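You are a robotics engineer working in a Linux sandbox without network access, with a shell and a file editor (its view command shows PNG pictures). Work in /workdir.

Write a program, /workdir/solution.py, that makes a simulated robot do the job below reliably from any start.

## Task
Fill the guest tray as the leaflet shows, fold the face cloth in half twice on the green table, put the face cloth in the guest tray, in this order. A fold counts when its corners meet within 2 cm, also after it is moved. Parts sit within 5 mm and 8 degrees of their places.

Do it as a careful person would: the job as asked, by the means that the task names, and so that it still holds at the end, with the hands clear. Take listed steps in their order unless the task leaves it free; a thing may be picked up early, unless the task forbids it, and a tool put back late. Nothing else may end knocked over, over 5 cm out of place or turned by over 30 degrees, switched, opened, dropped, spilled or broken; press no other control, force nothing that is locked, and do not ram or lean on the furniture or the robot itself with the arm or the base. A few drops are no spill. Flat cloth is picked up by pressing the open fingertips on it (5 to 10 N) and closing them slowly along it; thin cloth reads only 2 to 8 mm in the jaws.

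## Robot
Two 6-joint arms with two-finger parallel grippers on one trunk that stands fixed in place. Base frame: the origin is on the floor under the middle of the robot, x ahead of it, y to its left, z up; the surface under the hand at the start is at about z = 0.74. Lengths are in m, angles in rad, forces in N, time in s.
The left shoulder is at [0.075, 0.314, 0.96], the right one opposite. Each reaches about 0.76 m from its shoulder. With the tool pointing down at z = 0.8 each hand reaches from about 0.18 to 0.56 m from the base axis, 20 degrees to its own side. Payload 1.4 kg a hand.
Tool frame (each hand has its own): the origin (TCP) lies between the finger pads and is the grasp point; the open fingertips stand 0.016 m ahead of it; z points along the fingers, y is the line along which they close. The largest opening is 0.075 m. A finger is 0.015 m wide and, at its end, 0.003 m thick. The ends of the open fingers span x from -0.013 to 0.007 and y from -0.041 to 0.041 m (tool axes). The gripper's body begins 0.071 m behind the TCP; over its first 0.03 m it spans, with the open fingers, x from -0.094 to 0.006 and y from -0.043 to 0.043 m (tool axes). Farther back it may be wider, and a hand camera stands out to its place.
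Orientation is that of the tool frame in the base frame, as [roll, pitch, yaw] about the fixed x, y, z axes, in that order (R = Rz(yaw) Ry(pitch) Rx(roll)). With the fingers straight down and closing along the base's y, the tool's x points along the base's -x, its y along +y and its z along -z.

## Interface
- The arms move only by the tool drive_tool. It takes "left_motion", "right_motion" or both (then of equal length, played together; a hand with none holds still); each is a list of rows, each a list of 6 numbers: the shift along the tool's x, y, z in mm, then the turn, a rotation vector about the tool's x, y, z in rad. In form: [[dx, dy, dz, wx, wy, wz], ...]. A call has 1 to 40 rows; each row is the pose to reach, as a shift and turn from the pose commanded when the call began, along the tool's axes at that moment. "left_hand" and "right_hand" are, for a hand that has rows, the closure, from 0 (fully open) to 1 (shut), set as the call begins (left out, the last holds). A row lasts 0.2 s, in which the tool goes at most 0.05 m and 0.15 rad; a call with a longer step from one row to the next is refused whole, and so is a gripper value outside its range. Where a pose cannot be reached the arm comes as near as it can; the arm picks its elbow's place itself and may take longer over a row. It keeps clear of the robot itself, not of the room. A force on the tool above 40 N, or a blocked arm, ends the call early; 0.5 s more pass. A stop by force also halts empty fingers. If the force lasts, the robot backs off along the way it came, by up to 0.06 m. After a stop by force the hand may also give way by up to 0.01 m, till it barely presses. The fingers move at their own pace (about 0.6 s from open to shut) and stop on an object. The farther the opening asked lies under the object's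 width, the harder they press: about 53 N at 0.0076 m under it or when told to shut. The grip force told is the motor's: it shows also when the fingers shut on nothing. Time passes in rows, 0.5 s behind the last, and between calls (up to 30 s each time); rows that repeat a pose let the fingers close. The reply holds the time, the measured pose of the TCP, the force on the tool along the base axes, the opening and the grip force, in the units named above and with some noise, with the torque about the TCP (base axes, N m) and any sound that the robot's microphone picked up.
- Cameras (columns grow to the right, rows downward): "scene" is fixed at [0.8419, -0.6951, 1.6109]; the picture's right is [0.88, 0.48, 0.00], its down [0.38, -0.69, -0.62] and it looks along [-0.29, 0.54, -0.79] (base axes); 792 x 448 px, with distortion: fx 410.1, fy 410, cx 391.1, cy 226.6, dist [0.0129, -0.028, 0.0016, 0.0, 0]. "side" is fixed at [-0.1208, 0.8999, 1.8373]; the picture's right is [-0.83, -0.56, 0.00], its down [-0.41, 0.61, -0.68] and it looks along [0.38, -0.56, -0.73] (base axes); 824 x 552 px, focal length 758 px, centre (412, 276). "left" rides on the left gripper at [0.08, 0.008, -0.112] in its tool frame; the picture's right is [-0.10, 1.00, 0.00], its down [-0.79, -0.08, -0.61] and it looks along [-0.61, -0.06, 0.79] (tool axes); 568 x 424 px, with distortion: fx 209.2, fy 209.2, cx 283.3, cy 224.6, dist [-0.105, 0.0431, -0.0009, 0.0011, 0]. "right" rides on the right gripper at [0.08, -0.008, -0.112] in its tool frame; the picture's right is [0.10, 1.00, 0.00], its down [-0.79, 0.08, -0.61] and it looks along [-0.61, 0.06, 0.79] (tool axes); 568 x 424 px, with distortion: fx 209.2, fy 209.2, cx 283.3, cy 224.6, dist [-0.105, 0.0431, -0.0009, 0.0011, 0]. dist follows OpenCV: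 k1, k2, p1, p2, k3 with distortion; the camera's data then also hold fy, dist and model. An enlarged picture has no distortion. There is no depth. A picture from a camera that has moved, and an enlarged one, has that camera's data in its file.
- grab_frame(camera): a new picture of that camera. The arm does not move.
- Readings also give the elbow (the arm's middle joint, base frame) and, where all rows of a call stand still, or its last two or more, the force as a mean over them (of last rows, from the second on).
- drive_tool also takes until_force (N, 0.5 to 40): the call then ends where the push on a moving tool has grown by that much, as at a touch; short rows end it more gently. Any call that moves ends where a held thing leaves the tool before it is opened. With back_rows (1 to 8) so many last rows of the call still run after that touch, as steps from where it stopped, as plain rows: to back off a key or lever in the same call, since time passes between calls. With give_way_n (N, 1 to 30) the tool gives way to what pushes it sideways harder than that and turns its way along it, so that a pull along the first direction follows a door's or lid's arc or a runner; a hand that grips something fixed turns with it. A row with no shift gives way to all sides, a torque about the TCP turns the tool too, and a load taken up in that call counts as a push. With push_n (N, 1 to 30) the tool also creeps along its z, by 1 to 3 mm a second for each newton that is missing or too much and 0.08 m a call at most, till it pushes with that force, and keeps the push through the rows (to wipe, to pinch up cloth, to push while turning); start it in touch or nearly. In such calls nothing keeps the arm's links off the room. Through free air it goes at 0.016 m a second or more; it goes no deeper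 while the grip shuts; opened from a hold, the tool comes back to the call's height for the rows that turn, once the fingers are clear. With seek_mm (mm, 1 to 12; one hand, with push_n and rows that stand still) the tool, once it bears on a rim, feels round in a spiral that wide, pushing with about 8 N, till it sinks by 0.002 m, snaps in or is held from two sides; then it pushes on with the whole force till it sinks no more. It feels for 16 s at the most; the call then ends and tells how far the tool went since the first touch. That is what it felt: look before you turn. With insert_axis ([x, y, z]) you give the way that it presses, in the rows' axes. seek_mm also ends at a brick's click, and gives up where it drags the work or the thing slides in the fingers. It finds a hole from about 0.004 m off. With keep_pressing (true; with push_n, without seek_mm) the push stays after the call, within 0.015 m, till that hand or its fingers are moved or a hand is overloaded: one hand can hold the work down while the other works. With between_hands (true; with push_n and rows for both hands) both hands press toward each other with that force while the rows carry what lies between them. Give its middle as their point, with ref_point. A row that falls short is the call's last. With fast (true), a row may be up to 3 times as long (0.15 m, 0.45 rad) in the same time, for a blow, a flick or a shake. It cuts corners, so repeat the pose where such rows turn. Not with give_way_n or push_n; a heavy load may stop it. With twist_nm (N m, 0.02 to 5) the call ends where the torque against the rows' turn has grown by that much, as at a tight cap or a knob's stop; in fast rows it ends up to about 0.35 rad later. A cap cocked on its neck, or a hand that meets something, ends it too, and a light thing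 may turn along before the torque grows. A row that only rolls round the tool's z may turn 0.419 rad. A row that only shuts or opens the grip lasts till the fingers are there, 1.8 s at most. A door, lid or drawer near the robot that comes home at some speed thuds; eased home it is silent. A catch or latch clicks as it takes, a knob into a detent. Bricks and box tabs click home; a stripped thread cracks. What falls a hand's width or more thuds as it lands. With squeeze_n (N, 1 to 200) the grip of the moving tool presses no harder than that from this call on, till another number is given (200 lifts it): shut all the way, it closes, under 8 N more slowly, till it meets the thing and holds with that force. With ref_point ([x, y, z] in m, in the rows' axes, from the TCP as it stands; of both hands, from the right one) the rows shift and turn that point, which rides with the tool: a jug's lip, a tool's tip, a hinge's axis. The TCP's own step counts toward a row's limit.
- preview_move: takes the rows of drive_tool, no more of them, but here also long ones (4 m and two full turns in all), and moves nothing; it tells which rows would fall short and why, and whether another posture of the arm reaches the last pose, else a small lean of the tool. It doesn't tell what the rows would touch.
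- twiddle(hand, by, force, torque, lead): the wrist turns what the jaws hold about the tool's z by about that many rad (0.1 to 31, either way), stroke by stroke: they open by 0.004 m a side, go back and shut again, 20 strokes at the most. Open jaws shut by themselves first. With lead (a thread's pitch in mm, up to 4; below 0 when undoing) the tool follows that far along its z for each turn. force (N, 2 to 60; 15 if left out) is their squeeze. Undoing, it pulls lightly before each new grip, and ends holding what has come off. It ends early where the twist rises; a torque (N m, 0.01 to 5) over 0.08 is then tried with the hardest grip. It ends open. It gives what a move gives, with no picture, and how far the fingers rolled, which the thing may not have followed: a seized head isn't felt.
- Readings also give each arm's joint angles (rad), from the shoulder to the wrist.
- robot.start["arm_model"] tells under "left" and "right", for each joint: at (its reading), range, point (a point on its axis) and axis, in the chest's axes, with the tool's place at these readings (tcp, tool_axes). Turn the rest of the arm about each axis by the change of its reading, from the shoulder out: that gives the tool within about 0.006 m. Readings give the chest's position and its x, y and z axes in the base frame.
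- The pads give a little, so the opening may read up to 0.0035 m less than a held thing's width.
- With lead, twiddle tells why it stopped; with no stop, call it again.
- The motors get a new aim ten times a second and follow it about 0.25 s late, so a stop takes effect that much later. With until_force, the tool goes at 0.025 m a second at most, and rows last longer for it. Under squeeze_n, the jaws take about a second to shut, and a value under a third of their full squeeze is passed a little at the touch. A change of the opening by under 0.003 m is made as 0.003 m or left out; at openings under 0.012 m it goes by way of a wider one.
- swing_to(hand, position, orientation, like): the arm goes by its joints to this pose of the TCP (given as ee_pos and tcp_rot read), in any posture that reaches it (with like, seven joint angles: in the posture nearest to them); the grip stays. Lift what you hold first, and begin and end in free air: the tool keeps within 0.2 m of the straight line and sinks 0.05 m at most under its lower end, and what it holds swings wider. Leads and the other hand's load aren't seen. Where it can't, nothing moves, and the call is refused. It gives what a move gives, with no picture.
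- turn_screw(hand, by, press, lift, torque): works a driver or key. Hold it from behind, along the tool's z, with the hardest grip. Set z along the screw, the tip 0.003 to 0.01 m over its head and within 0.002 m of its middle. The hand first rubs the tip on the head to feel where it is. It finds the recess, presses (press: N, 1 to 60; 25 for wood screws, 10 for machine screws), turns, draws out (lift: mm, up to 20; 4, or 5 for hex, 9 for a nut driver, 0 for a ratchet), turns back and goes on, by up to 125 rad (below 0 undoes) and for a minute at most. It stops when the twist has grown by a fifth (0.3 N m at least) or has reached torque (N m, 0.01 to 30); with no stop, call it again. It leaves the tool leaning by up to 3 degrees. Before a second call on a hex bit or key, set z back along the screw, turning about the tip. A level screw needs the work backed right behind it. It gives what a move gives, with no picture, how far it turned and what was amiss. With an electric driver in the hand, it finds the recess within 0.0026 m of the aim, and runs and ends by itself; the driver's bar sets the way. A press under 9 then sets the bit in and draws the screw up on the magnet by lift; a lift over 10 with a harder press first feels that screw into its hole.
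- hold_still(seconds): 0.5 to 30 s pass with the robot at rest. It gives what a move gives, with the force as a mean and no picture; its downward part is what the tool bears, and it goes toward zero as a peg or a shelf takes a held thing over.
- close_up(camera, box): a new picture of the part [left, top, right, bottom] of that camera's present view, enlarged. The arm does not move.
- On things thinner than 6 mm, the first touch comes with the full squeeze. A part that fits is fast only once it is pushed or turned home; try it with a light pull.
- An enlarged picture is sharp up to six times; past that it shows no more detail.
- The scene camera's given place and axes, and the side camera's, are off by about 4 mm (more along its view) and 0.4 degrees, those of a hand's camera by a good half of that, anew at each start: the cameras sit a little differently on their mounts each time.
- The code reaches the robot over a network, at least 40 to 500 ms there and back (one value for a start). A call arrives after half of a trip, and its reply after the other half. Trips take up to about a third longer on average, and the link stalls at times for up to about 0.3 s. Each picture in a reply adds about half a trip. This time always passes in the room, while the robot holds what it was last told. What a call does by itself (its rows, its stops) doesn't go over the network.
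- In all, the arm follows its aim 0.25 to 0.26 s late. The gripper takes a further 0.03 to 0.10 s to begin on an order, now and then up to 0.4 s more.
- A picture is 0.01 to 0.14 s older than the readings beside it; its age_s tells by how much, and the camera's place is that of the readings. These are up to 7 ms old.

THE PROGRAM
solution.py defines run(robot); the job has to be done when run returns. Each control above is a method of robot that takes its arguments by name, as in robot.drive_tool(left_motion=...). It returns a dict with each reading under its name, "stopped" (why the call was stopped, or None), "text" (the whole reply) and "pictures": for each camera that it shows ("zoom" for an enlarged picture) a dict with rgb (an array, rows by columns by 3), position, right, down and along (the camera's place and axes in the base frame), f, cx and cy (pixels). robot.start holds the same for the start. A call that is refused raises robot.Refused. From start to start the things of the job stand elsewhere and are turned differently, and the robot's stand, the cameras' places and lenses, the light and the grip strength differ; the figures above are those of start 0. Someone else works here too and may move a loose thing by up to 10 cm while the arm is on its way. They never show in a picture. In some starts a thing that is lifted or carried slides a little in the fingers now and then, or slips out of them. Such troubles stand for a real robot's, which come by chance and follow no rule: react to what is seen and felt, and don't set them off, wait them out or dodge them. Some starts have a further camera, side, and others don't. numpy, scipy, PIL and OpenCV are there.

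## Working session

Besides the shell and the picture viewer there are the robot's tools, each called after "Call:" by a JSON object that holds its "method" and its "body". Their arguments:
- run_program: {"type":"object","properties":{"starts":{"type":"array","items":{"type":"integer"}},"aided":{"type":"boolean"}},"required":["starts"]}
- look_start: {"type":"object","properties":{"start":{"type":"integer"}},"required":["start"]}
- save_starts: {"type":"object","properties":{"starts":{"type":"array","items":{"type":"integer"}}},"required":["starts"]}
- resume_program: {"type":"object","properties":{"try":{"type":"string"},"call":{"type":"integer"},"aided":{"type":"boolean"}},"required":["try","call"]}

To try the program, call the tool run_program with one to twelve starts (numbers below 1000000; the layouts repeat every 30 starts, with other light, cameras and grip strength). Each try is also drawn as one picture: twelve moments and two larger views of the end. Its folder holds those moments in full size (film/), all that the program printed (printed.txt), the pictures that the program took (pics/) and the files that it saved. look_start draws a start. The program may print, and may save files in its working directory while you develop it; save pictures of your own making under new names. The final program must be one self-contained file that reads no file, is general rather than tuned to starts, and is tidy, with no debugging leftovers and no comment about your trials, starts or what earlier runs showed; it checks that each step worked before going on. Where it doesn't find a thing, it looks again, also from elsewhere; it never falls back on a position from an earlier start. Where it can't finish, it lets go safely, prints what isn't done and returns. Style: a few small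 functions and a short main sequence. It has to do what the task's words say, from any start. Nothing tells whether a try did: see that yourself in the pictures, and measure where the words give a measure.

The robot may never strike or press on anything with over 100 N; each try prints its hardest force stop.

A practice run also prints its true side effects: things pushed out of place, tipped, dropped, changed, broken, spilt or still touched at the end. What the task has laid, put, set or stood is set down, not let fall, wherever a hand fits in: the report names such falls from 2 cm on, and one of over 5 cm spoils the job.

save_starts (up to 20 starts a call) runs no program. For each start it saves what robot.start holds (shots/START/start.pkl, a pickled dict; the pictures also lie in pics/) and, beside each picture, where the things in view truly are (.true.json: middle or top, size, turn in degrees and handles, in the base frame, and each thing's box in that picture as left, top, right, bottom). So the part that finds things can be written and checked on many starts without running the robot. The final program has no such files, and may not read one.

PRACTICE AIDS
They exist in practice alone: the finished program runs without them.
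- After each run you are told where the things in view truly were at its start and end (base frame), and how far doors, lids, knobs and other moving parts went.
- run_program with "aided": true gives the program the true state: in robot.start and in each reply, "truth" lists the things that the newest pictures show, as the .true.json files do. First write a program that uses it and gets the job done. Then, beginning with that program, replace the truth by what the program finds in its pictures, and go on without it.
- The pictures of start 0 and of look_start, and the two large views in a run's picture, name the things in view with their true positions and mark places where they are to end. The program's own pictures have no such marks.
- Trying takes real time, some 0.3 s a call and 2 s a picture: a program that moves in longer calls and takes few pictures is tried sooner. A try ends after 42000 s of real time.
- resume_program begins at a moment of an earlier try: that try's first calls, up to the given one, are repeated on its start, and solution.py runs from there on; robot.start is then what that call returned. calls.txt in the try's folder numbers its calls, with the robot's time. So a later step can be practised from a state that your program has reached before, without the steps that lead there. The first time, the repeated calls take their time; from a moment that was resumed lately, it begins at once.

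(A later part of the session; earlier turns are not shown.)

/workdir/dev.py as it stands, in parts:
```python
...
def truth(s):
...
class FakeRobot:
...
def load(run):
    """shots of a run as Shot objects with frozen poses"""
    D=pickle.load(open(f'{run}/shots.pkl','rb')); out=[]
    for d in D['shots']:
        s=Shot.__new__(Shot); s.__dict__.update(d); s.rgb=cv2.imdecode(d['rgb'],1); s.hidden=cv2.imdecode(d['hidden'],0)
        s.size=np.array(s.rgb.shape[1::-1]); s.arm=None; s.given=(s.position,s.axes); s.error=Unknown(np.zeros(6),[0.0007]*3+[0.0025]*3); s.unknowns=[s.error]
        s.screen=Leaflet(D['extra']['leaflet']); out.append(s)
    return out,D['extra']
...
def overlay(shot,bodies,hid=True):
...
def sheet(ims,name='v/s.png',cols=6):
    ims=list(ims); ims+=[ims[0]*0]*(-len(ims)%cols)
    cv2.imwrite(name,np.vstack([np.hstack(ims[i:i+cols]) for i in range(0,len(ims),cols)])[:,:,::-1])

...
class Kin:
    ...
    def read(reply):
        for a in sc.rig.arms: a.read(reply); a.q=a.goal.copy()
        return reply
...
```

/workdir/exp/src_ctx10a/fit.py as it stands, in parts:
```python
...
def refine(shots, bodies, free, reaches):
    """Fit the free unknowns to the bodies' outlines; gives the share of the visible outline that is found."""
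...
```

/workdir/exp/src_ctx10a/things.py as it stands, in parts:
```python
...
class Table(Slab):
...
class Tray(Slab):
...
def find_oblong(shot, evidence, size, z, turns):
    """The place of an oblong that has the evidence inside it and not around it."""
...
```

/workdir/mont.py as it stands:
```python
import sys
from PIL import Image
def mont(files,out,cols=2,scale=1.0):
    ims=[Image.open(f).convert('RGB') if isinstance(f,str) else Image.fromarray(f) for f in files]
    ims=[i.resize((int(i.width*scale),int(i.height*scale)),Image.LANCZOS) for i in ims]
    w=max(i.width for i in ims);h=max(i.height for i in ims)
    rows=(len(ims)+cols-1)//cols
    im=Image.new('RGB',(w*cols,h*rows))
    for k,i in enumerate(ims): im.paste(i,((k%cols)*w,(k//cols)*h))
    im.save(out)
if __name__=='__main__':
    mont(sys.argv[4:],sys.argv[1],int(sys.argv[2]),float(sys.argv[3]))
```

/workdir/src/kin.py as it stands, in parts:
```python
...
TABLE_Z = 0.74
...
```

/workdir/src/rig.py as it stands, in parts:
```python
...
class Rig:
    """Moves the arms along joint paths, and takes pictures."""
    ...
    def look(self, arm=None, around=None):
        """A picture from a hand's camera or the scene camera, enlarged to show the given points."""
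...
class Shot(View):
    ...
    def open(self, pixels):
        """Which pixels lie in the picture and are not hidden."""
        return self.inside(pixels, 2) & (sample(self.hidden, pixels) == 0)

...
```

View /workdir/v/s.png

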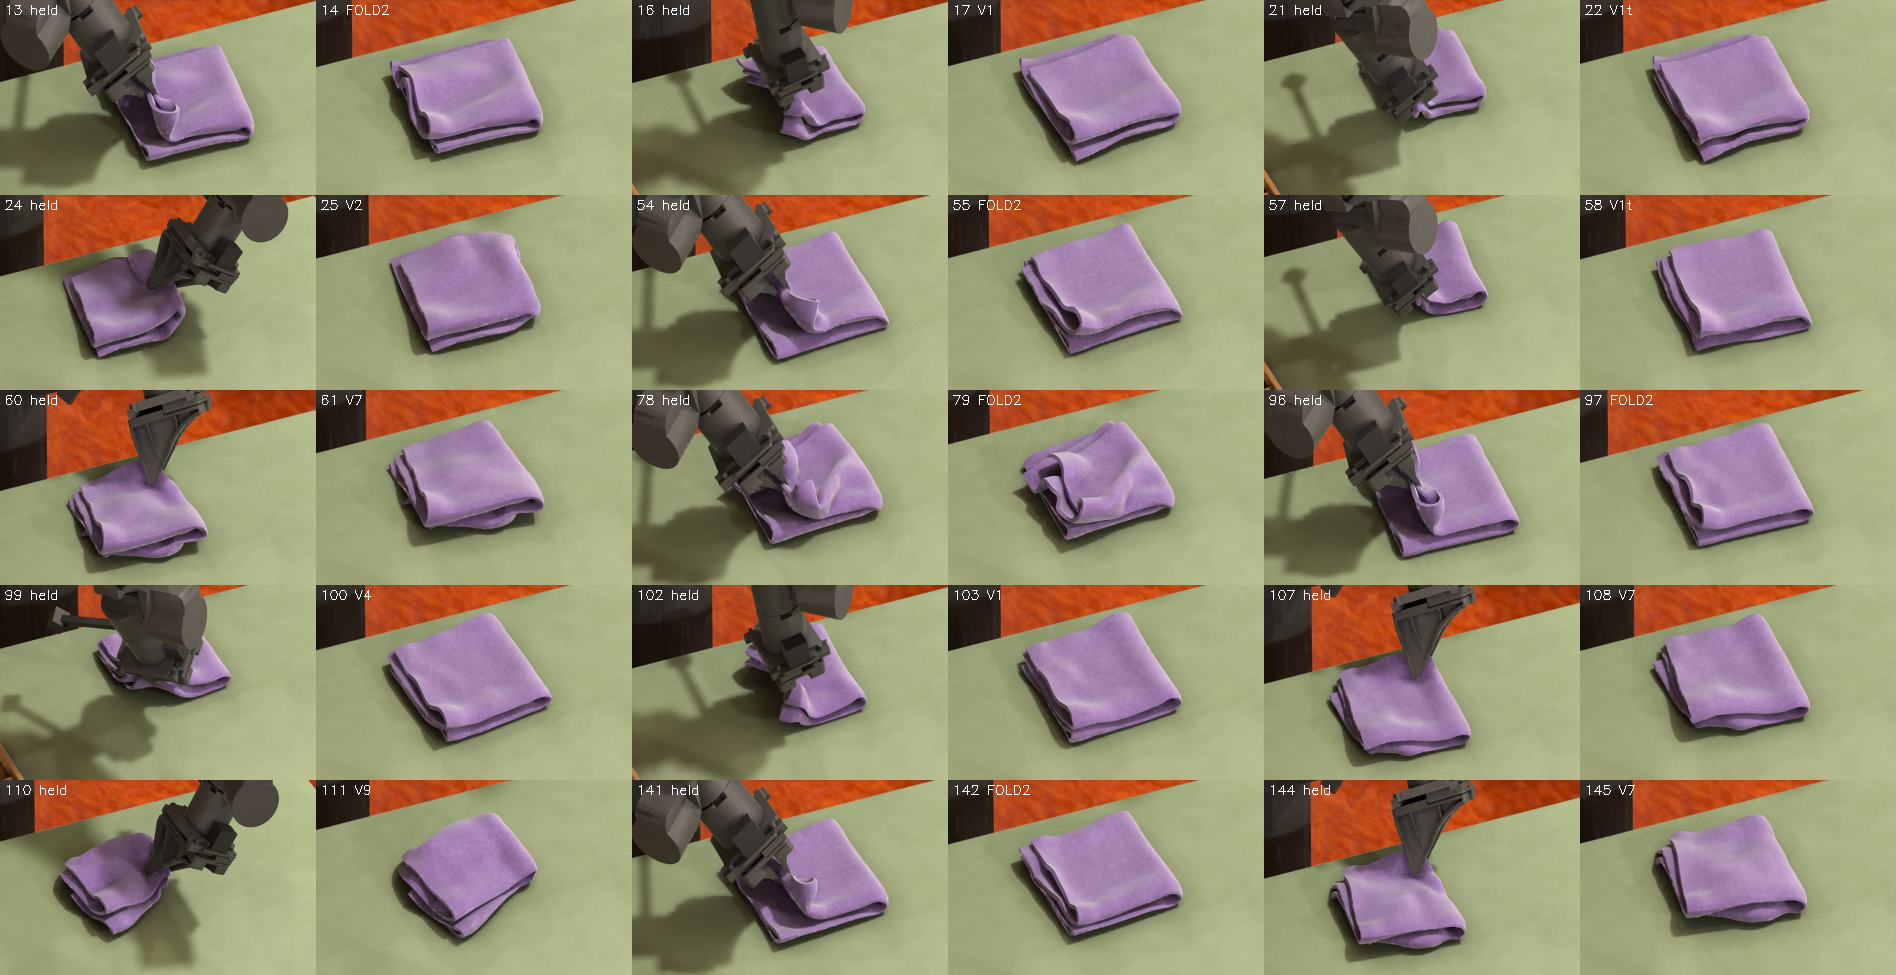

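```bash
cd /workdir
cat > sv.py <<'E'
exec(open('/workdir/dev.py').read())
import multiprocessing as mp
def one(s):
    rig=Rig(FakeRobot(s)); T=truth(s); w=rig.look()
    table=Table(find_oblong(w,is_table,Table.size,TABLE_Z,np.radians(np.arange(-20,21,4)))); sh=refine([w],[table],[table.place],(12,6,3))
    tr=[t for f in glob.glob(f'/workdir/shots/{s}/pics/*.true.json') for t in json.load(open(f))['things'] if t['name'].endswith('tray') and 'centre' in t][0]
    x,y,a=find_oblong(w,is_wood,Tray.size,TABLE_Z+.015,np.radians(np.arange(0,180,3)))
    return f"{s} cam{w.position.round(2)} table {sh:.2f} {((table.place.value[:2]-T['table']['c'][:2])*1000).round()} {table.place.value[2]:.3f} tray {((np.array([x,y])-tr['centre'][:2])*1000).round()} {(np.degrees(a)-tr['yaw']+90)%180-90:.0f}",cv2.resize(overlay(w,[table,Tray((x,y,a))]),(380,230))
with mp.Pool(2) as p: R=p.map(one,eval(sys.argv[1]))
print('\n'.join(r[0] for r in R)); sheet([r[1] for r in R],cols=5)
E
python3 sv.py "[35,*range(100,119)]"
```

```text
35 cam[1.51 0.86 1.63] table 0.51 [-9. -7.] -0.005 tray [-29. -11.] 1
100 cam[ 0.73 -0.82  1.56] table 0.61 [-1.  3.] 0.001 tray [3. 2.] 1
101 cam[-0.07 -0.58  2.09] table 0.62 [5. 6.] -0.003 tray [11.  3.] -2
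102 cam[ 1.24 -0.24  1.65] table 0.55 [ 6. -6.] 0.002 tray [-8. -5.] 0
103 cam[ 0.78 -0.86  1.51] table 0.61 [-6. -3.] -0.000 tray [-8. -9.] -1
104 cam[ 0.98 -0.69  1.63] table 0.45 [6. 2.] 0.003 tray [11. -3.] 2
105 cam[0.21 0.55 1.79] table 0.51 [ 3. 11.] -0.011 tray [12.  4.] 2
106 cam[ 1.05 -0.31  1.76] table 0.47 [-1.  4.] -0.002 tray [-13.   8.] -1
107 cam[0.16 0.48 1.82] table 0.34 [15.  3.] 0.008 tray [22.  4.] 0
108 cam[ 0.7  -0.77  1.66] table 0.90 [-1. -1.] 0.005 tray [ 0. -3.] 0
109 cam[1.08 0.29 1.79] table 0.73 [6. 1.] 0.002 tray [6. 4.] 1
110 cam[ 1.2  -0.39  1.66] table 0.78 [ 4. -1.] 0.010 tray [-1. -3.] 1
111 cam[ 0.95 -0.61  1.78] table 0.78 [  3. -13.] 0.005 tray [ 4. -8.] 1
112 cam[0.11 0.75 2.07] table 0.62 [16. 15.] 0.009 tray [16. 21.] 1
113 cam[0.81 0.77 1.57] table 0.82 [22.  4.] -0.006 tray [23. 22.] -1
114 cam[0.74 0.91 1.55] table 0.80 [-1. -7.] 0.001 tray [-9.  6.] 1
115 cam[ 0.98 -0.87  1.53] table 0.56 [ -7. -12.] -0.005 tray [-10.   0.] -1
116 cam[-0.03  0.84  1.5 ] table 0.44 [ 6. 18.] 0.003 tray [-22. -11.] -83
117 cam[0.36 1.2  1.69] table 0.45 [-2. 18.] 0.002 tray [  8. -28.] 0
118 cam[ 0.89 -0.57  1.66] table 0.90 [19.  6.] -0.007 tray [16.  2.] 0
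```

View /workdir/v/s.png

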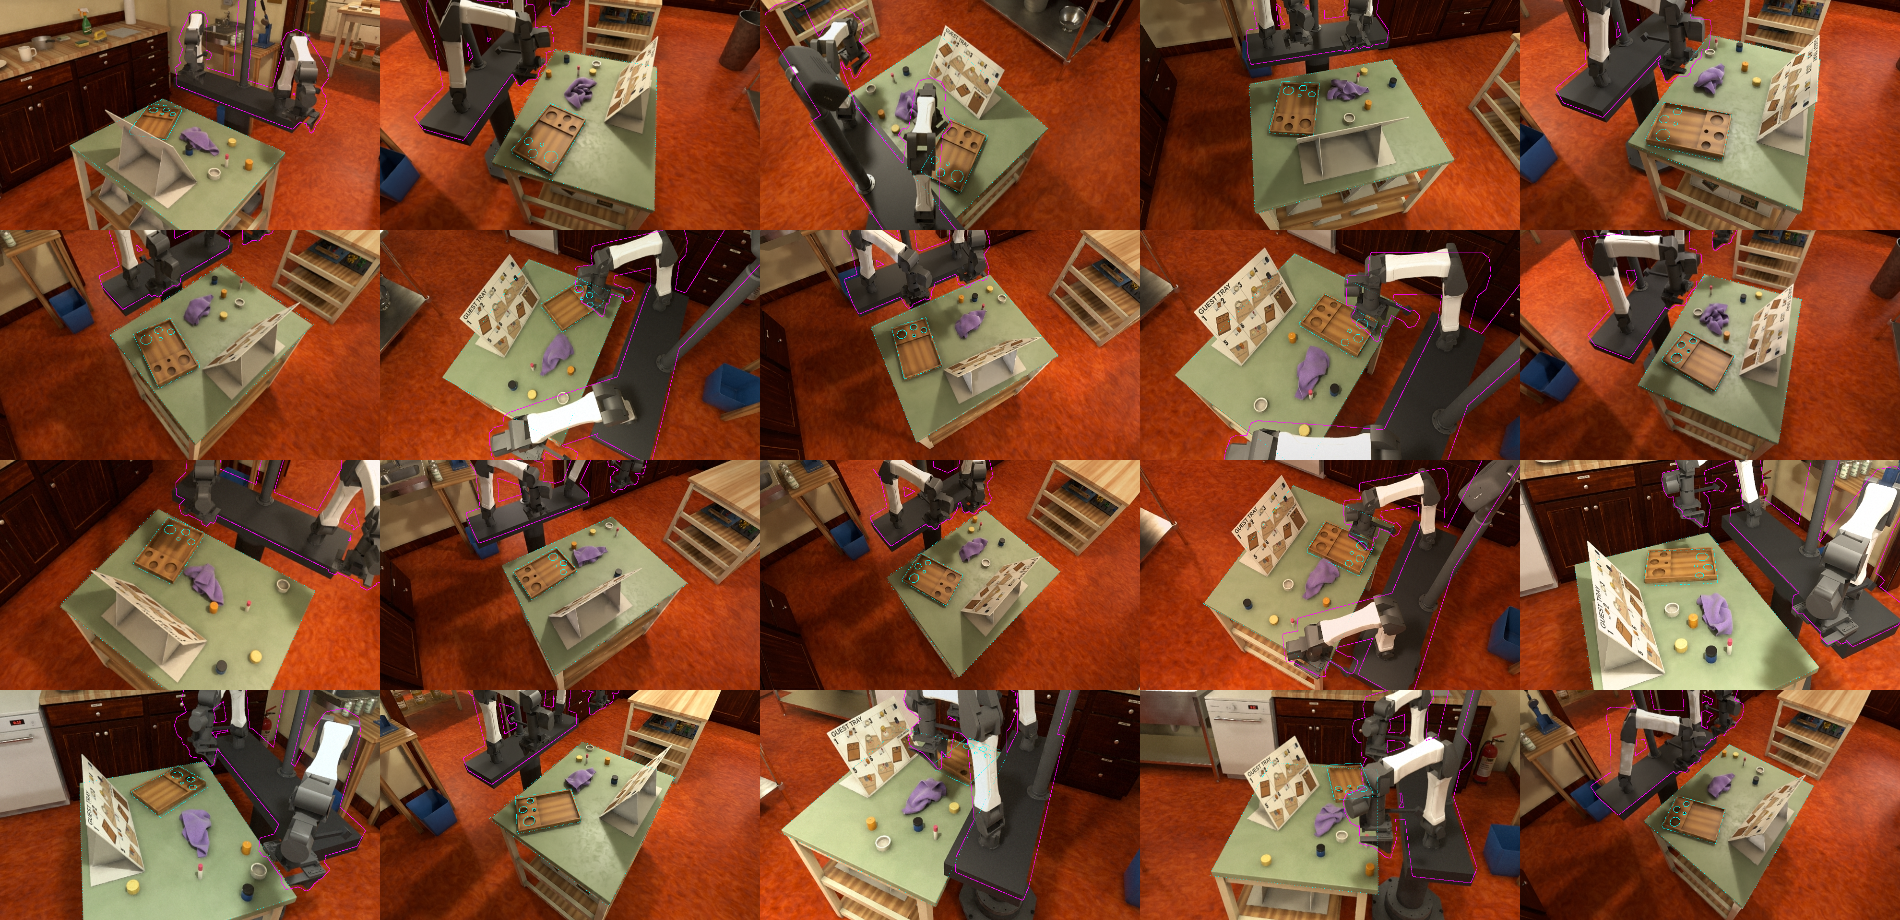

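```bash
cd /workdir && cat src/cam.py | sed -n 1,30p; cat runs/066_start35/pics/005_zoom.json | tr -d ' \n' | cut -c1-500; echo; for f in runs/0[3-6]*/shots.pkl; do d=$(dirname $f); grep -q "tray shares" $d/log.txt 2>/dev/null && echo -n "${d#runs/}:$(grep calibration $d/log.txt | tail -1 | awk '{printf "%.2f",$5}') "; done | sed 's/start//g'; cat calq.py | head -20; grep -n "find_oblong" src/*.py
```

```text
# ------------------------------------------------------------------ pictures

class View:
    """One picture with its camera's pose (axes: right, down, along as columns)."""

    def __init__(self, picture):
        self.rgb = picture["rgb"]
        self.size = np.array(self.rgb.shape[1::-1])
        self.position = np.array(picture["position"], float)
        self.axes = Rotation.from_matrix(np.array([picture[k] for k in ("right", "down", "along")]).T).as_matrix()
        self.focal = np.array([picture["f"], picture.get("fy", picture["f"])])
        self.centre = np.array([picture["cx"], picture["cy"]]) - 0.5
        self.dist = np.array(picture.get("dist", np.zeros(5)), float)

    def project(self, points, pose=None):
        """Pixels of points; those behind or far beside the camera land far outside the picture."""
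        position, axes = pose or (self.position, self.axes)
        c = (np.asarray(points, float) - position) @ axes
        depth = np.maximum(c[..., 2], 1e-4)
        x, y = c[..., 0] / depth, c[..., 1] / depth
        k1, k2, p1, p2, k3 = self.dist
        r2 = np.minimum(x * x + y * y, 4.0)
        gain = 1 + r2 * (k1 + r2 * (k2 + r2 * k3))
        xc, yc = np.clip(x, -2, 2), np.clip(y, -2, 2)
        return np.stack([x * gain + 2 * p1 * xc * yc + p2 * (r2 + 2 * xc * xc),
                         y * gain + 2 * p2 * xc * yc + p1 * (r2 + 2 * yc * yc)], -1) * self.focal + self.centre

    def rays(self, pixels):
{"position":[1.5143,0.8628,1.6268],"right":[-0.6527,0.7576,0.0],"down":[0.3703,0.319,-0.8724],"along":[-0.661,-0.5694,-0.4888],"f":3287.4,"cx":769.5,"cy":167.0,"age_s":0.029}

050_10:0.80 050_12:0.86 050_13:0.78 050_14:0.80 050_16:0.82 050_28:0.80 050_6:0.83 050_7:0.82 050_8:0.86 050_9:0.81 059_1:0.85 059_14:0.80 059_19:0.85 059_21:0.83 059_3:0.86 059_5:0.81 061_0:0.81 061_11:0.84 061_20:0.80 061_8:0.86 062_0:0.82 062_17:0.87 062_9:0.81 064_0:0.81 064_17:0.86 064_22:0.83 064_6:0.83 064_9:0.81 065_1:0.85 065_4:0.81 066_30:0.79 066_31:0.87 066_33:0.83 066_35: 066_37:0.81 066_42:0.85 066_43:0.79 066_46:0.82 import sys,re,glob,numpy as np
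o=[]
for d in sorted(sum([glob.glob(f'runs/{a}') for a in sys.argv[1:]],[])):
    try: T=open(d+'/log.txt').read()
    except: continue
    E=np.array([eval(m[3]) for m in re.finditer(r'\] (?:close|load) (\w+) ([\d.]+) \[.*?\] true \[(\[.*?\]), (\d+)',T) if float(m[2])>.8 and int(m[4])<5])
    if len(E)<3: continue
    o.append(f"{d[6:8]}_{d[14:]} {' '.join(x[1:4] for x in re.findall(r'(?:coarse|calibration) ([\d.]+)',T))} m{E.mean(0).round().astype(int)} dev{np.linalg.norm(E-E.mean(0),axis=1).max():.0f}")
for i in range(0,len(o),3): print(' | '.join(o[i:i+3]))
src/scene.py:131:            self.follow_tray(shots, find_oblong(shot, is_wood, Tray.size, TABLE_Z + 0.015, turns)) for shot in shots)
src/things.py:84:def find_oblong(shot, evidence, size, z, turns):
src/things.py:102:    table = Table(find_oblong(shot, is_table, Table.size, TABLE_Z, np.radians(np.arange(-20, 21, 4))))
src/things.py:127:    x, y, angle = find_oblong(shot, is_wood, Tray.size, TABLE_Z + 0.015, np.radians(np.arange(0, 180, 3)))
```

```bash
cd /workdir && ls && ls src exp && wc -l src/*.py && cat src/ORDER && ls runs | tail -12
```

```text
__pycache__
att.py
bench.py
body.py
cal.pkl
calq.py
cs.py
cv.py
dev.py
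dry.py
e_tmp.py
ed.py
ev.py
ev2.py
exp
f1.py
f2.py
f3.py
f4.py
f5.py
f6.py
f7.py
f7b.py
f8.py
f9.py
fp.py
kin1.py
kin2.py
kin3.py
kin4.py
kin5.py
lg.sh
loc.py
loc2.py
m3.sh
mass.sh
mc.py
mk.sh
mkr.sh
mont.py
par.sh
pics
r.sh
runs
seen.py
shots
solution.py
src
st.py
start0
sv.py
v
vw.py
vw2.py
exp:
b1.py
base.py
c1.py
c10.py
c11.py
c12.py
c13.py
c14.py
c2.py
c3.py
c4.py
c5.py
c6.py
c7.py
c8.py
c9.py
cal1.py
cal2.py
cal3.py
cl.py
cyc.py
d1.py
d2.py
d3.py
d4.py
d5.py
d6.py
d7.py
d8.py
det.py
e1.py
e2.py
e3.py
e4.py
e5.py
flip1.py
fold_old.py
h.py
m1.py
m2.py
m3.py
parts_old.py
src_ctx10a
src_ctx6a
src_ctx7a
src_ctx8a
v3.py

src:
ORDER
cam.py
corners.py
devhead.py
edge0.py
fit.py
fold.py
handle.py
kin.py
outline.py
parts.py
rig.py
scene.py
spread.py
stow.py
survey.py
things.py
    53 src/cam.py
   112 src/corners.py
    97 src/devhead.py
    63 src/edge0.py
   147 src/fit.py
   191 src/fold.py
   188 src/handle.py
    83 src/kin.py
   130 src/outline.py
   153 src/parts.py
   367 src/rig.py
   210 src/scene.py
   148 src/spread.py
   361 src/stow.py
    58 src/survey.py
   134 src/things.py
  2495 total
kin cam rig fit things parts survey scene stow outline handle spread corners fold
064_start6
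064_start9
065_start1
065_start4
066_start30
066_start31
066_start33
066_start35
066_start37
066_start42
066_start43
066_start46
```

```bash
cd /workdir && cat src/survey.py src/things.py src/scene.py
```

```text
# ---------------------------------------------------- survey and calibration

# Inward bearing, distance and height of the TCP; inward heading, lean and inward roll of the tool.
LOOKOUTS = [(0.35, 0.24, 1.02, 0, 0.1, 0), (0.1, 0.33, 0.97, 0, 0, 1.2), (0.0, 0.4, 0.92, 0, 0.1, 0.2),
            (0.3, 0.3, 0.92, 1.3, 0.35, -1.0), (0.5, 0.26, 0.9, 0, -0.35, 0), (0.9, 0.36, 0.97, 0, 0.05, -1.3),
            (0.9, 0.47, 0.92, -1.0, 0.35, 0.6), (0.5, 0.42, 1.05, 0, 0.55, 0), (0.7, 0.6, 0.89, 0, 0.65, 0)]


def lookout(arm, bearing, distance, height, heading, lean, roll):
    inward = -SIDES[arm.side]
    position = at_level(arm.base + distance * turn(2, inward * bearing)[:, 0], height)
    return inverse(arm.side, position, hand_axes(inward * (bearing + heading), lean, inward * roll))


def parking_posture(rig, arm):
    """A folded posture that keeps out of the scene camera's view of the table."""
    lens = rig.lenses["scene"]
    costs = []
    postures = [np.array([swivel, -0.5, 1.9, 1.2, np.pi / 2, 0]) for swivel in (-0.3, -0.7, -1.1, -1.5)]
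    for q in postures:
        shadow = lens.on_level(lens.project(np.concatenate(arm.solids(q))), TABLE_Z)
        costs.append(np.mean(box_distance(shadow[:, :2], (0.17, -0.55), (0.9, 0.55)) < 0) - 0.01 * q[0])
    return postures[np.argmin(costs)]


def calibrate(rig, shots, table, tray, reaches):
    """Fit the arms, the cameras, the table and the tray to all the shots together."""
    free = [table.place, tray.place] + [u for shot in shots for u in shot.unknowns]
    return refine(shots, [table, tray], free, reaches)


def survey(rig):
    """Find the table, the tray and the leaflet, and calibrate the arms on them."""
    for arm in rig.arms:
        arm.parked = parking_posture(rig, arm)
        arm.parked_bulk = arm.bulk(arm.parked)
    rig.swing({arm: arm.parked for arm in rig.arms})
    wide = rig.look()
    table = find_table(wide)
    tray, close = find_tray(rig, wide)
    shots = [wide, close]
    for arm in rig.arms:
        for place in LOOKOUTS:
            rig.swing({arm: lookout(arm, *place)})
            rig.rest()
            shots.append(rig.look(arm))
        rig.swing({arm: arm.parked})
    for arm in rig.arms:
        own = [shot for shot in shots if shot.arm is arm]
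        log("coarse", refine(own, [table, tray], [arm.offsets, arm.stand], (48, 32, 16)))
    log("calibration", calibrate(rig, shots, table, tray, (12, 6, 3, 3)))
    leaflet = rig.screen = find_leaflet([shot for shot in shots if shot.arm and shot.position[2] > 1.07], table)
    for shot in shots:
        shot.hide(leaflet.corners(), 0.005)
    log("calibration", calibrate(rig, shots, table, tray, (3,)))
    return table, tray, leaflet, shots


# -------------------------------------------------------- table, tray, leaflet

class Slab:
    """Something that stands level, at x, y and a turn."""

    def __init__(self, place):
        self.place = Unknown(place, [0.02, 0.02, 0.1])

    def pose(self):
        return at_level(self.place.value, TABLE_Z), turn(2, self.place.value[2])

    def world(self, points):
        origin, axes = self.pose()
        return np.asarray(points) @ axes.T + origin

    def local(self, points):
        origin, axes = self.pose()
        return (points - origin) @ axes


def box_distance(points, low, high):
    out = np.maximum(np.subtract(low, points), points - high)
    return np.linalg.norm(np.maximum(out, 0), axis=-1) + np.minimum(out.max(-1), 0)


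class Table(Slab):
    size = np.array([0.7, 0.9])

    def outlines(self, eye):
        return [(*along_loop(at_level(oblong(*self.size), -0.001), 0.012),
                 lambda inner, outer: is_table(inner) * ramp(outer[..., 0], 0.15, 0.3))]

    def inset(self, points):
        """How far points lie inside the table's edge."""
        return -box_distance(self.local(at_level(points, TABLE_Z))[..., :2], -self.size / 2, self.size / 2)


class Tray(Slab):
    size, height, deck, floor, bay = np.array([0.216, 0.32]), 0.026, 0.018, 0.006, (0.0, -0.052)
    pockets = {"dish": (-0.06, 0.1, 0.029), "pot": (0.02, 0.124, 0.021),
               "candle": (0.074, 0.082, 0.0185), "balm": (0.008, 0.068, 0.009)}
    corners = np.concatenate([at_level(oblong(*size), 0.0), at_level(oblong(*size), height - 0.0004)])

    def __init__(self, place, filled=()):
        super().__init__(place)
        self.filled = filled

    def covers(self, points, margin=0.0):
        return box_distance(self.local(points)[..., :2], -self.size / 2, self.size / 2) < margin

    def rim(self, name):
        x, y, radius = self.pockets[name]
        return at_level(ring(radius) + [x, y], self.deck)

    def outlines(self, eye):
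        def sunk(inner, outer):
            return is_wood(outer) * ramp(outer[..., 2] - inner[..., 2], 0.03, 0.2) * ramp(inner[..., 0], 0.14, 0.24)
        return [(*silhouette(self.corners, eye, 0.006), lambda inner, outer: is_wood(inner) * is_table(outer)),
                *[(*along_loop(self.rim(name), 0.003), sunk) for name in self.pockets if name not in self.filled]]

    def clearance(self, points):
        """Distance to the rim and to the deck with the pockets."""
        p = self.local(points)
        x, y = self.size / 2
        mirrored = np.concatenate([np.abs(p[..., :2]), p[..., 2:]], -1)
        return np.minimum.reduce([box_distance(mirrored, (x - 0.008, -y, -1), (x, y, self.height)),
                                  box_distance(mirrored, (-x, y - 0.008, -1), (x, y, self.height)),
                                  box_distance(p, (-x, 0.048, -1), (x, y, self.deck))])


class Leaflet(Slab):
    sheet = np.array([[-0.096, -0.21, 0], [-0.096, 0.21, 0], [0.04, 0.21, 0.265], [0.04, -0.21, 0.265]])

    def corners(self):
        return self.world(np.r_[along_loop(self.sheet, 0.05)[0], self.sheet, [[0.096, -0.21, 0], [0.096, 0.21, 0]]])

    def clearance(self, points):
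        x, y, z = np.moveaxis(self.local(points), -1, 0)
        return np.maximum.reduce([np.abs(y) - 0.21, z - 0.265, x - 0.096, 0.457 * z - 0.89 * (x + 0.096)])


def find_oblong(shot, evidence, size, z, turns):
    """The place of an oblong that has the evidence inside it and not around it."""
    step = 0.005
    grid = np.stack(np.meshgrid(np.arange(0, 1.2, step), np.arange(-0.75, 0.75, step), indexing="ij"), -1)
    pixels = shot.project(at_level(grid, z))
    votes = ((evidence(shot.colours(pixels)) - 0.4) * shot.open(pixels)).astype(np.float32)
    span = np.arange(-int(0.6 * np.hypot(*size) / step), int(0.6 * np.hypot(*size) / step) + 1) * step
    best = []
    for angle in turns:
        local = np.stack(np.meshgrid(span, span, indexing="ij"), -1) @ turn(2, angle)[:2, :2]
        out = box_distance(local, -size / 2, size / 2)
        score = cv2.filter2D(votes, -1, (-np.sign(out) * (np.abs(out + 0.01) < 0.035)).astype(np.float32),
                             borderType=cv2.BORDER_CONSTANT)
        best.append((score.max(), *grid.reshape(-1, 2)[score.argmax()], angle))
    return max(best)[1:]


def find_table(shot):
    table = Table(find_oblong(shot, is_table, Table.size, TABLE_Z, np.radians(np.arange(-20, 21, 4))))
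    if refine([shot], [table], [table.place], (12, 6, 3)) < 0.15:
        raise Trouble("the table is not found")
    return table


def find_leaflet(shots, table):
    """The place where the sheet covers the table and has table or floor around it."""
    places = block((-0.05, -0.3, -0.07), (0.3, 0.3, 0.07), 0.01) * [1, 1, 3] + table.place.value
    middle = Leaflet.sheet.mean(0)
    score = 0
    for shot in shots:
        c = shot.colours()
        ground = np.maximum(is_table(c * [1.3, 1.3, 1]), ramp(c[..., 0], 0.5, 0.7)).astype(np.float32)
        for grow, sign in ((0.94, -1), (1.06, 1)):
            x, y, z = (middle + grow * (along_loop(Leaflet.sheet, 0.03)[0] - middle)).T
            cos, sin = np.cos(places[:, 2:]), np.sin(places[:, 2:])
            pixels = shot.project(np.stack([places[:, :1] + cos * x - sin * y, places[:, 1:2] + sin * x + cos * y,
                                            TABLE_Z + z + 0 * cos], -1))
            score = score + sign * np.sum((sample(ground, pixels) - 0.5) * shot.open(pixels), 1)
    return Leaflet(places[score.argmax()])


def find_tray(rig, shot):
    """The tray's place from a wide shot; an enlarged one tells which end has the pockets."""
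    x, y, angle = find_oblong(shot, is_wood, Tray.size, TABLE_Z + 0.015, np.radians(np.arange(0, 180, 3)))
    trays = [Tray((x, y, angle + flip)) for flip in (0, np.pi)]
    close = rig.look(shot.arm, trays[0].world(1.15 * Tray.corners))
    shares = [refine([close], [tray], [tray.place], (20, 10, 5, 3)) for tray in trays]
    log("tray shares", shares)
    if max(shares) < 0.4:
        raise Trouble("the tray is not found")
    return trays[np.argmax(shares)], close


# ----------------------------------------------------------------- the scene

STANDING = [np.eye(3)]
LEANING = [spin(at_level(way, 0.0)) for angle in (0.15, 0.3) for way in ring(angle, 10)]
LYING = [turn(2, angle) @ turn(1, np.pi / 2) for angle in np.radians(np.arange(0, 360, 20))]


def leeway_to_turn(axes, angle):
    """How freely a part may turn about each axis as it is fitted standing, leaning or lying."""
    return (0.003, 0.003, 1e-4) if axes[2, 2] > 0.999 else (angle, angle, 1e-4) if axes[2, 2] > 0.7 else (0.003, 0.003, angle)


class Heap:
    """The space that the crumpled cloth may fill: what looks like cloth from somewhere and bare from nowhere."""

    def __init__(self, cells, shots):
        self.cells = cells[self.filled(cells, shots) > 0.5]
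        self.tree = cKDTree(np.r_[self.cells, [[0, 0, 0]]])

    @staticmethod
    def filled(cells, shots):
        cloth = bare = 0
        for shot in shots:
            c, seen = shot.colours(shot.project(cells)), shot.sees(cells)
            cloth = cloth + seen * is_cloth(c) * ramp(c[:, 2], -1.8, -1.4) / min(len(shots), 2)
            bare = np.maximum(bare, seen * (1 - is_cloth(c)) * ramp(c[:, 1], 0.15, 0.05) * np.maximum(is_table(c), ramp(c[:, 0], 0.2, 0.3)))
        return np.minimum(cloth, 1) - 2 * bare

    def clearance(self, points):
        """Distance to the cloth, which may be brushed."""
        gap = np.minimum(self.tree.query(points, distance_upper_bound=0.06)[0], 0.06) - 0.006
        return np.maximum(gap, 0.009 + 0.3 * gap)


class Scene:
    """Where everything is."""

    def __init__(self, rig, table, tray, leaflet):
        self.rig, self.table, self.tray, self.leaflet = rig, table, tray, leaflet
        self.parts, self.heap, self.outline = make_parts(), None, None

    def spots(self, step, inset=0.0):
        """A grid on the table around the leaflet."""
        spots = self.table.world(at_level(block(inset - self.table.size / 2, self.table.size / 2 - inset, step), 0))
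        return spots[self.leaflet.clearance(spots) > inset]

    def clearances(self, points, but=None):
        """Distances from points to each thing on the table."""
        return [points[..., 2] - TABLE_Z, self.tray.clearance(points), self.leaflet.clearance(points) - 0.012,
                *[part.clearance(points) - 0.003 for part in self.parts if part.frame and part is not but],
                *([self.heap.clearance(points)] if self.heap and self.heap is not but else [])]

    def room(self, arm, q, gap=None, but=None, neighbour=None):
        """What is free around the links, the fingers, the gripper's body and the load, thing by thing."""
        solids = arm.solids(q, gap)
        groups = [np.concatenate(solids[a:b]) for a, b in ((1, 3), (3, 9), (9, 13))]
        if arm.load:
            but = arm.load
            origin, axes = carried(arm.pose(q), arm.hold)
            groups.append(but.corners[::4] @ axes.T + origin)
        points, firsts = np.concatenate(groups), np.cumsum([0] + [len(group) for group in groups[:-1]])
        gaps = np.minimum.reduceat(self.clearances(points, but) + [self.rig.clearance(arm, points, neighbour)], firsts, 1)
        gaps[-1, 2] = min(gaps[-1, 2], arm.leeway(q) + 0.007)
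        return gaps - [0.008, 0.001, 0.007, 0.0][:len(groups)]

    def seat(self, part):
        """Where a part's foot belongs, and how deep it lies under the rim around it."""
        if part.name == "soap":
            return self.parts[0].world([0, 0, 0.006]), 0.016
        return self.tray.world([*self.tray.pockets[part.name][:2], self.tray.floor]), self.tray.deck - self.tray.floor

    def resting(self, part, spots, axes):
        """The origins of a part that stands or lies with its middle over these spots of the table or the tray."""
        ground = self.tray.covers(spots) * np.where(self.tray.local(spots)[..., 1] > 0.048, Tray.deck, Tray.floor)
        middle = ground + (part.height / 2 if axes[2, 2] > 0.7 else part.radius)
        return at_level(spots, TABLE_Z + middle) - axes[:, 2] * part.height / 2

    def locate(self, part, shots, postures):
        """Find a loose part where it was or else anywhere in one of the postures; tells whether it is seen."""
        def evidence(pose):
            part.put(*pose, (0.008, 0.008, 0.0005, *leeway_to_turn(pose[1], 0.2)))
            share = fit_part(part, shots, 0.005)
            origin, axes = part.pose()
            return share + likeness(part, shots, origin[None], axes[:, 2])[0], (origin, axes)
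        before = part.frame and part.pose()
        best = evidence(before) if before else (0, None)
        if best[0] < 1.2:
            spots, found = self.spots(0.006), []
            for other in self.parts:
                spots = spots[other.clearance(at_level(spots, TABLE_Z + 0.02)) > 0] if other.stowed else spots
            for axes in postures:
                origins = self.resting(part, spots, axes)
                found += [(score, (origin, axes)) for origin, score in peaks(origins, likeness(part, shots, origins, axes[:, 2]), 4, 0.015)]
            if part.name == "balm":
                for axes in LEANING:
                    origin = self.seat(part)[0] + 0.009 * (UP - axes[:, 2])
                    found.append((likeness(part, shots, origin[None], axes[:, 2])[0], (origin, axes)))
            best = max([best] + [evidence(pose) for score, pose in sorted(found, key=first)[-14:] if score > 0.2], key=first)
        pose = best[1] if best[0] > 1.05 else before
        log("locate", part.name, best[0], pose and pose[0], pose and pose[1][:, 2], true_things().get(part.name, {}).get("centre"))
        part.frame = None
        if pose:
            part.put(*pose)
        return best[0] > 1.05

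    def follow_tray(self, shots, place=None):
        """Fit the tray, with what is in it, where it was or at a new place; tells whether it is there."""
        stowed = [part for part in self.parts if part.stowed]
        places = [self.tray.local(part.pose()[0]) for part in stowed]
        reach = max((0.015 if place else 0.008) * shot.scale(self.tray.pose()[0]) for shot in shots)
        errors, best = [shot.error for shot in shots if shot.arm], (-1, None)
        for shift in at_level([[0, 0], *ring(0.012, 6)], 0.0):
            if best[0] < 0.6:
                tray = Tray(shift + (place or self.tray.place.value), [part.name for part in stowed])
                best = max(best, (refine(shots, [tray], [tray.place] + errors, np.geomspace(max(reach, 4), 3, 3)), tray), key=first)
        tray = best[1]
        share = refine(shots, [tray], [tray.place] + errors, (2.5,))
        log("tray", share, tray.place.value)
        if share > 0.42:
            self.tray = tray
            for part, place in zip(stowed, places):
                part.put(tray.world(place), part.pose()[1])
        return share > 0.42

    def find_tray_again(self, shots):
        """Look for a tray that was moved, in one shot after the other."""
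        turns = self.tray.place.value[2] + np.radians(np.arange(-87, 88, 3))
        return self.follow_tray(shots) or any(
            self.follow_tray(shots, find_oblong(shot, is_wood, Tray.size, TABLE_Z + 0.015, turns)) for shot in shots)

    def loose(self):
        return [part for part in self.parts if not part.stowed and all(arm.load is not part for arm in self.rig.arms)]

    def update(self, shots, postures):
        """Take in new shots; gives the loose parts that they don't show."""
        cells = (self.spots(0.01)[:, None] + np.outer(np.arange(0.004, 0.07, 0.01), UP)).reshape(-1, 3)
        self.heap = Heap(cells, shots)
        return [part for part in self.loose() if not self.locate(part, shots, postures)]

    def overview(self):
        return self.rig.look(None, self.table.world(block((-0.35, -0.45, 0), (0.25, 0.45, 0.06), 1)))


def carried(tool, hold):
    """A held part's pose, from the tool's pose and the tool's pose in the part's frame."""
    axes = tool[1] @ hold[1].T
    return tool[0] - axes @ hold[0], axes


# -------------------------------------------------------------- free movement

DRAWN_IN = np.array([0.0, 0.0, 1.3, 1.4, 0.0, 0.0])
DETOURS = sorted(itertools.product((0, 0.1, 0.25, 0.5, 1), repeat=2), key=sum)


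def joint_path(knots, step):
    return [q for a, b in zip(knots, knots[1:]) for q in np.linspace(a, b, 2 + int(np.abs(b - a).max() / step))[1:]]


def route(scene, arm, goal, gap=None):
    """The postures on the most direct way to the goal that keeps clear of everything."""
    def room(postures):
        return min(scene.room(arm, q, gap, neighbour=neighbour).min() for q in postures)
    other = scene.rig.other(arm)
    neighbour = other.bulk(other.goal)
    enough = min(0.02, room([arm.goal, goal]) - 0.002)
    ways = []
    for shares in DETOURS:
        knots = [arm.goal, *[q + share * (DRAWN_IN - q) * [0, 1, 1, 1, 0, 0] for q, share in zip((arm.goal, goal), shares)], goal]
        ways.append((room(joint_path(knots, 0.05)), knots))
        if ways[-1][0] >= enough:
            break
    least, knots = max(ways, key=first)
    if least < min(enough - 0.006, 0.003):
        raise Trouble("there is no free way")
    return knots


def travel(scene, arm, goal, gap=None):
    """Bring an arm to rest at a posture."""
    if goal is None:
        raise Trouble("a pose is out of reach")
    if np.abs(goal - arm.goal).max() > 1e-6:
        knots = route(scene, arm, goal, gap)
        path = joint_path(knots, 0.1)
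        behind = [q for q in [arm.goal] + path if np.abs(q - goal).max() > 1e-6]
        ending = [goal + share * (behind[-1] - goal) for share in (0.3, 0.06, 0, 0)]
        scene.rig.play({arm: behind[1:] + ending}, gap and {arm: gap})


def make_way(scene, worker=None):
    """Park the arms, first the one that can get away."""
    arms = [arm for arm in scene.rig.arms if arm is not worker]
    with contextlib.suppress(Trouble):
        travel(scene, arms[-1], arms[-1].parked)
    for arm in arms:
        travel(scene, arm, arm.parked)


def look_round(scene, places=(0, 2, 7)):
    """Shots from some of each hand's lookouts and from the scene camera."""
    shots = []
    for arm in sorted(scene.rig.arms, key=lambda arm: np.allclose(arm.goal, arm.parked)):
        for place in places:
            travel(scene, arm, lookout(arm, *LOOKOUTS[place]))
            shots.append(scene.rig.look(arm))
        travel(scene, arm, arm.parked)
    return [scene.overview()] + shots
```

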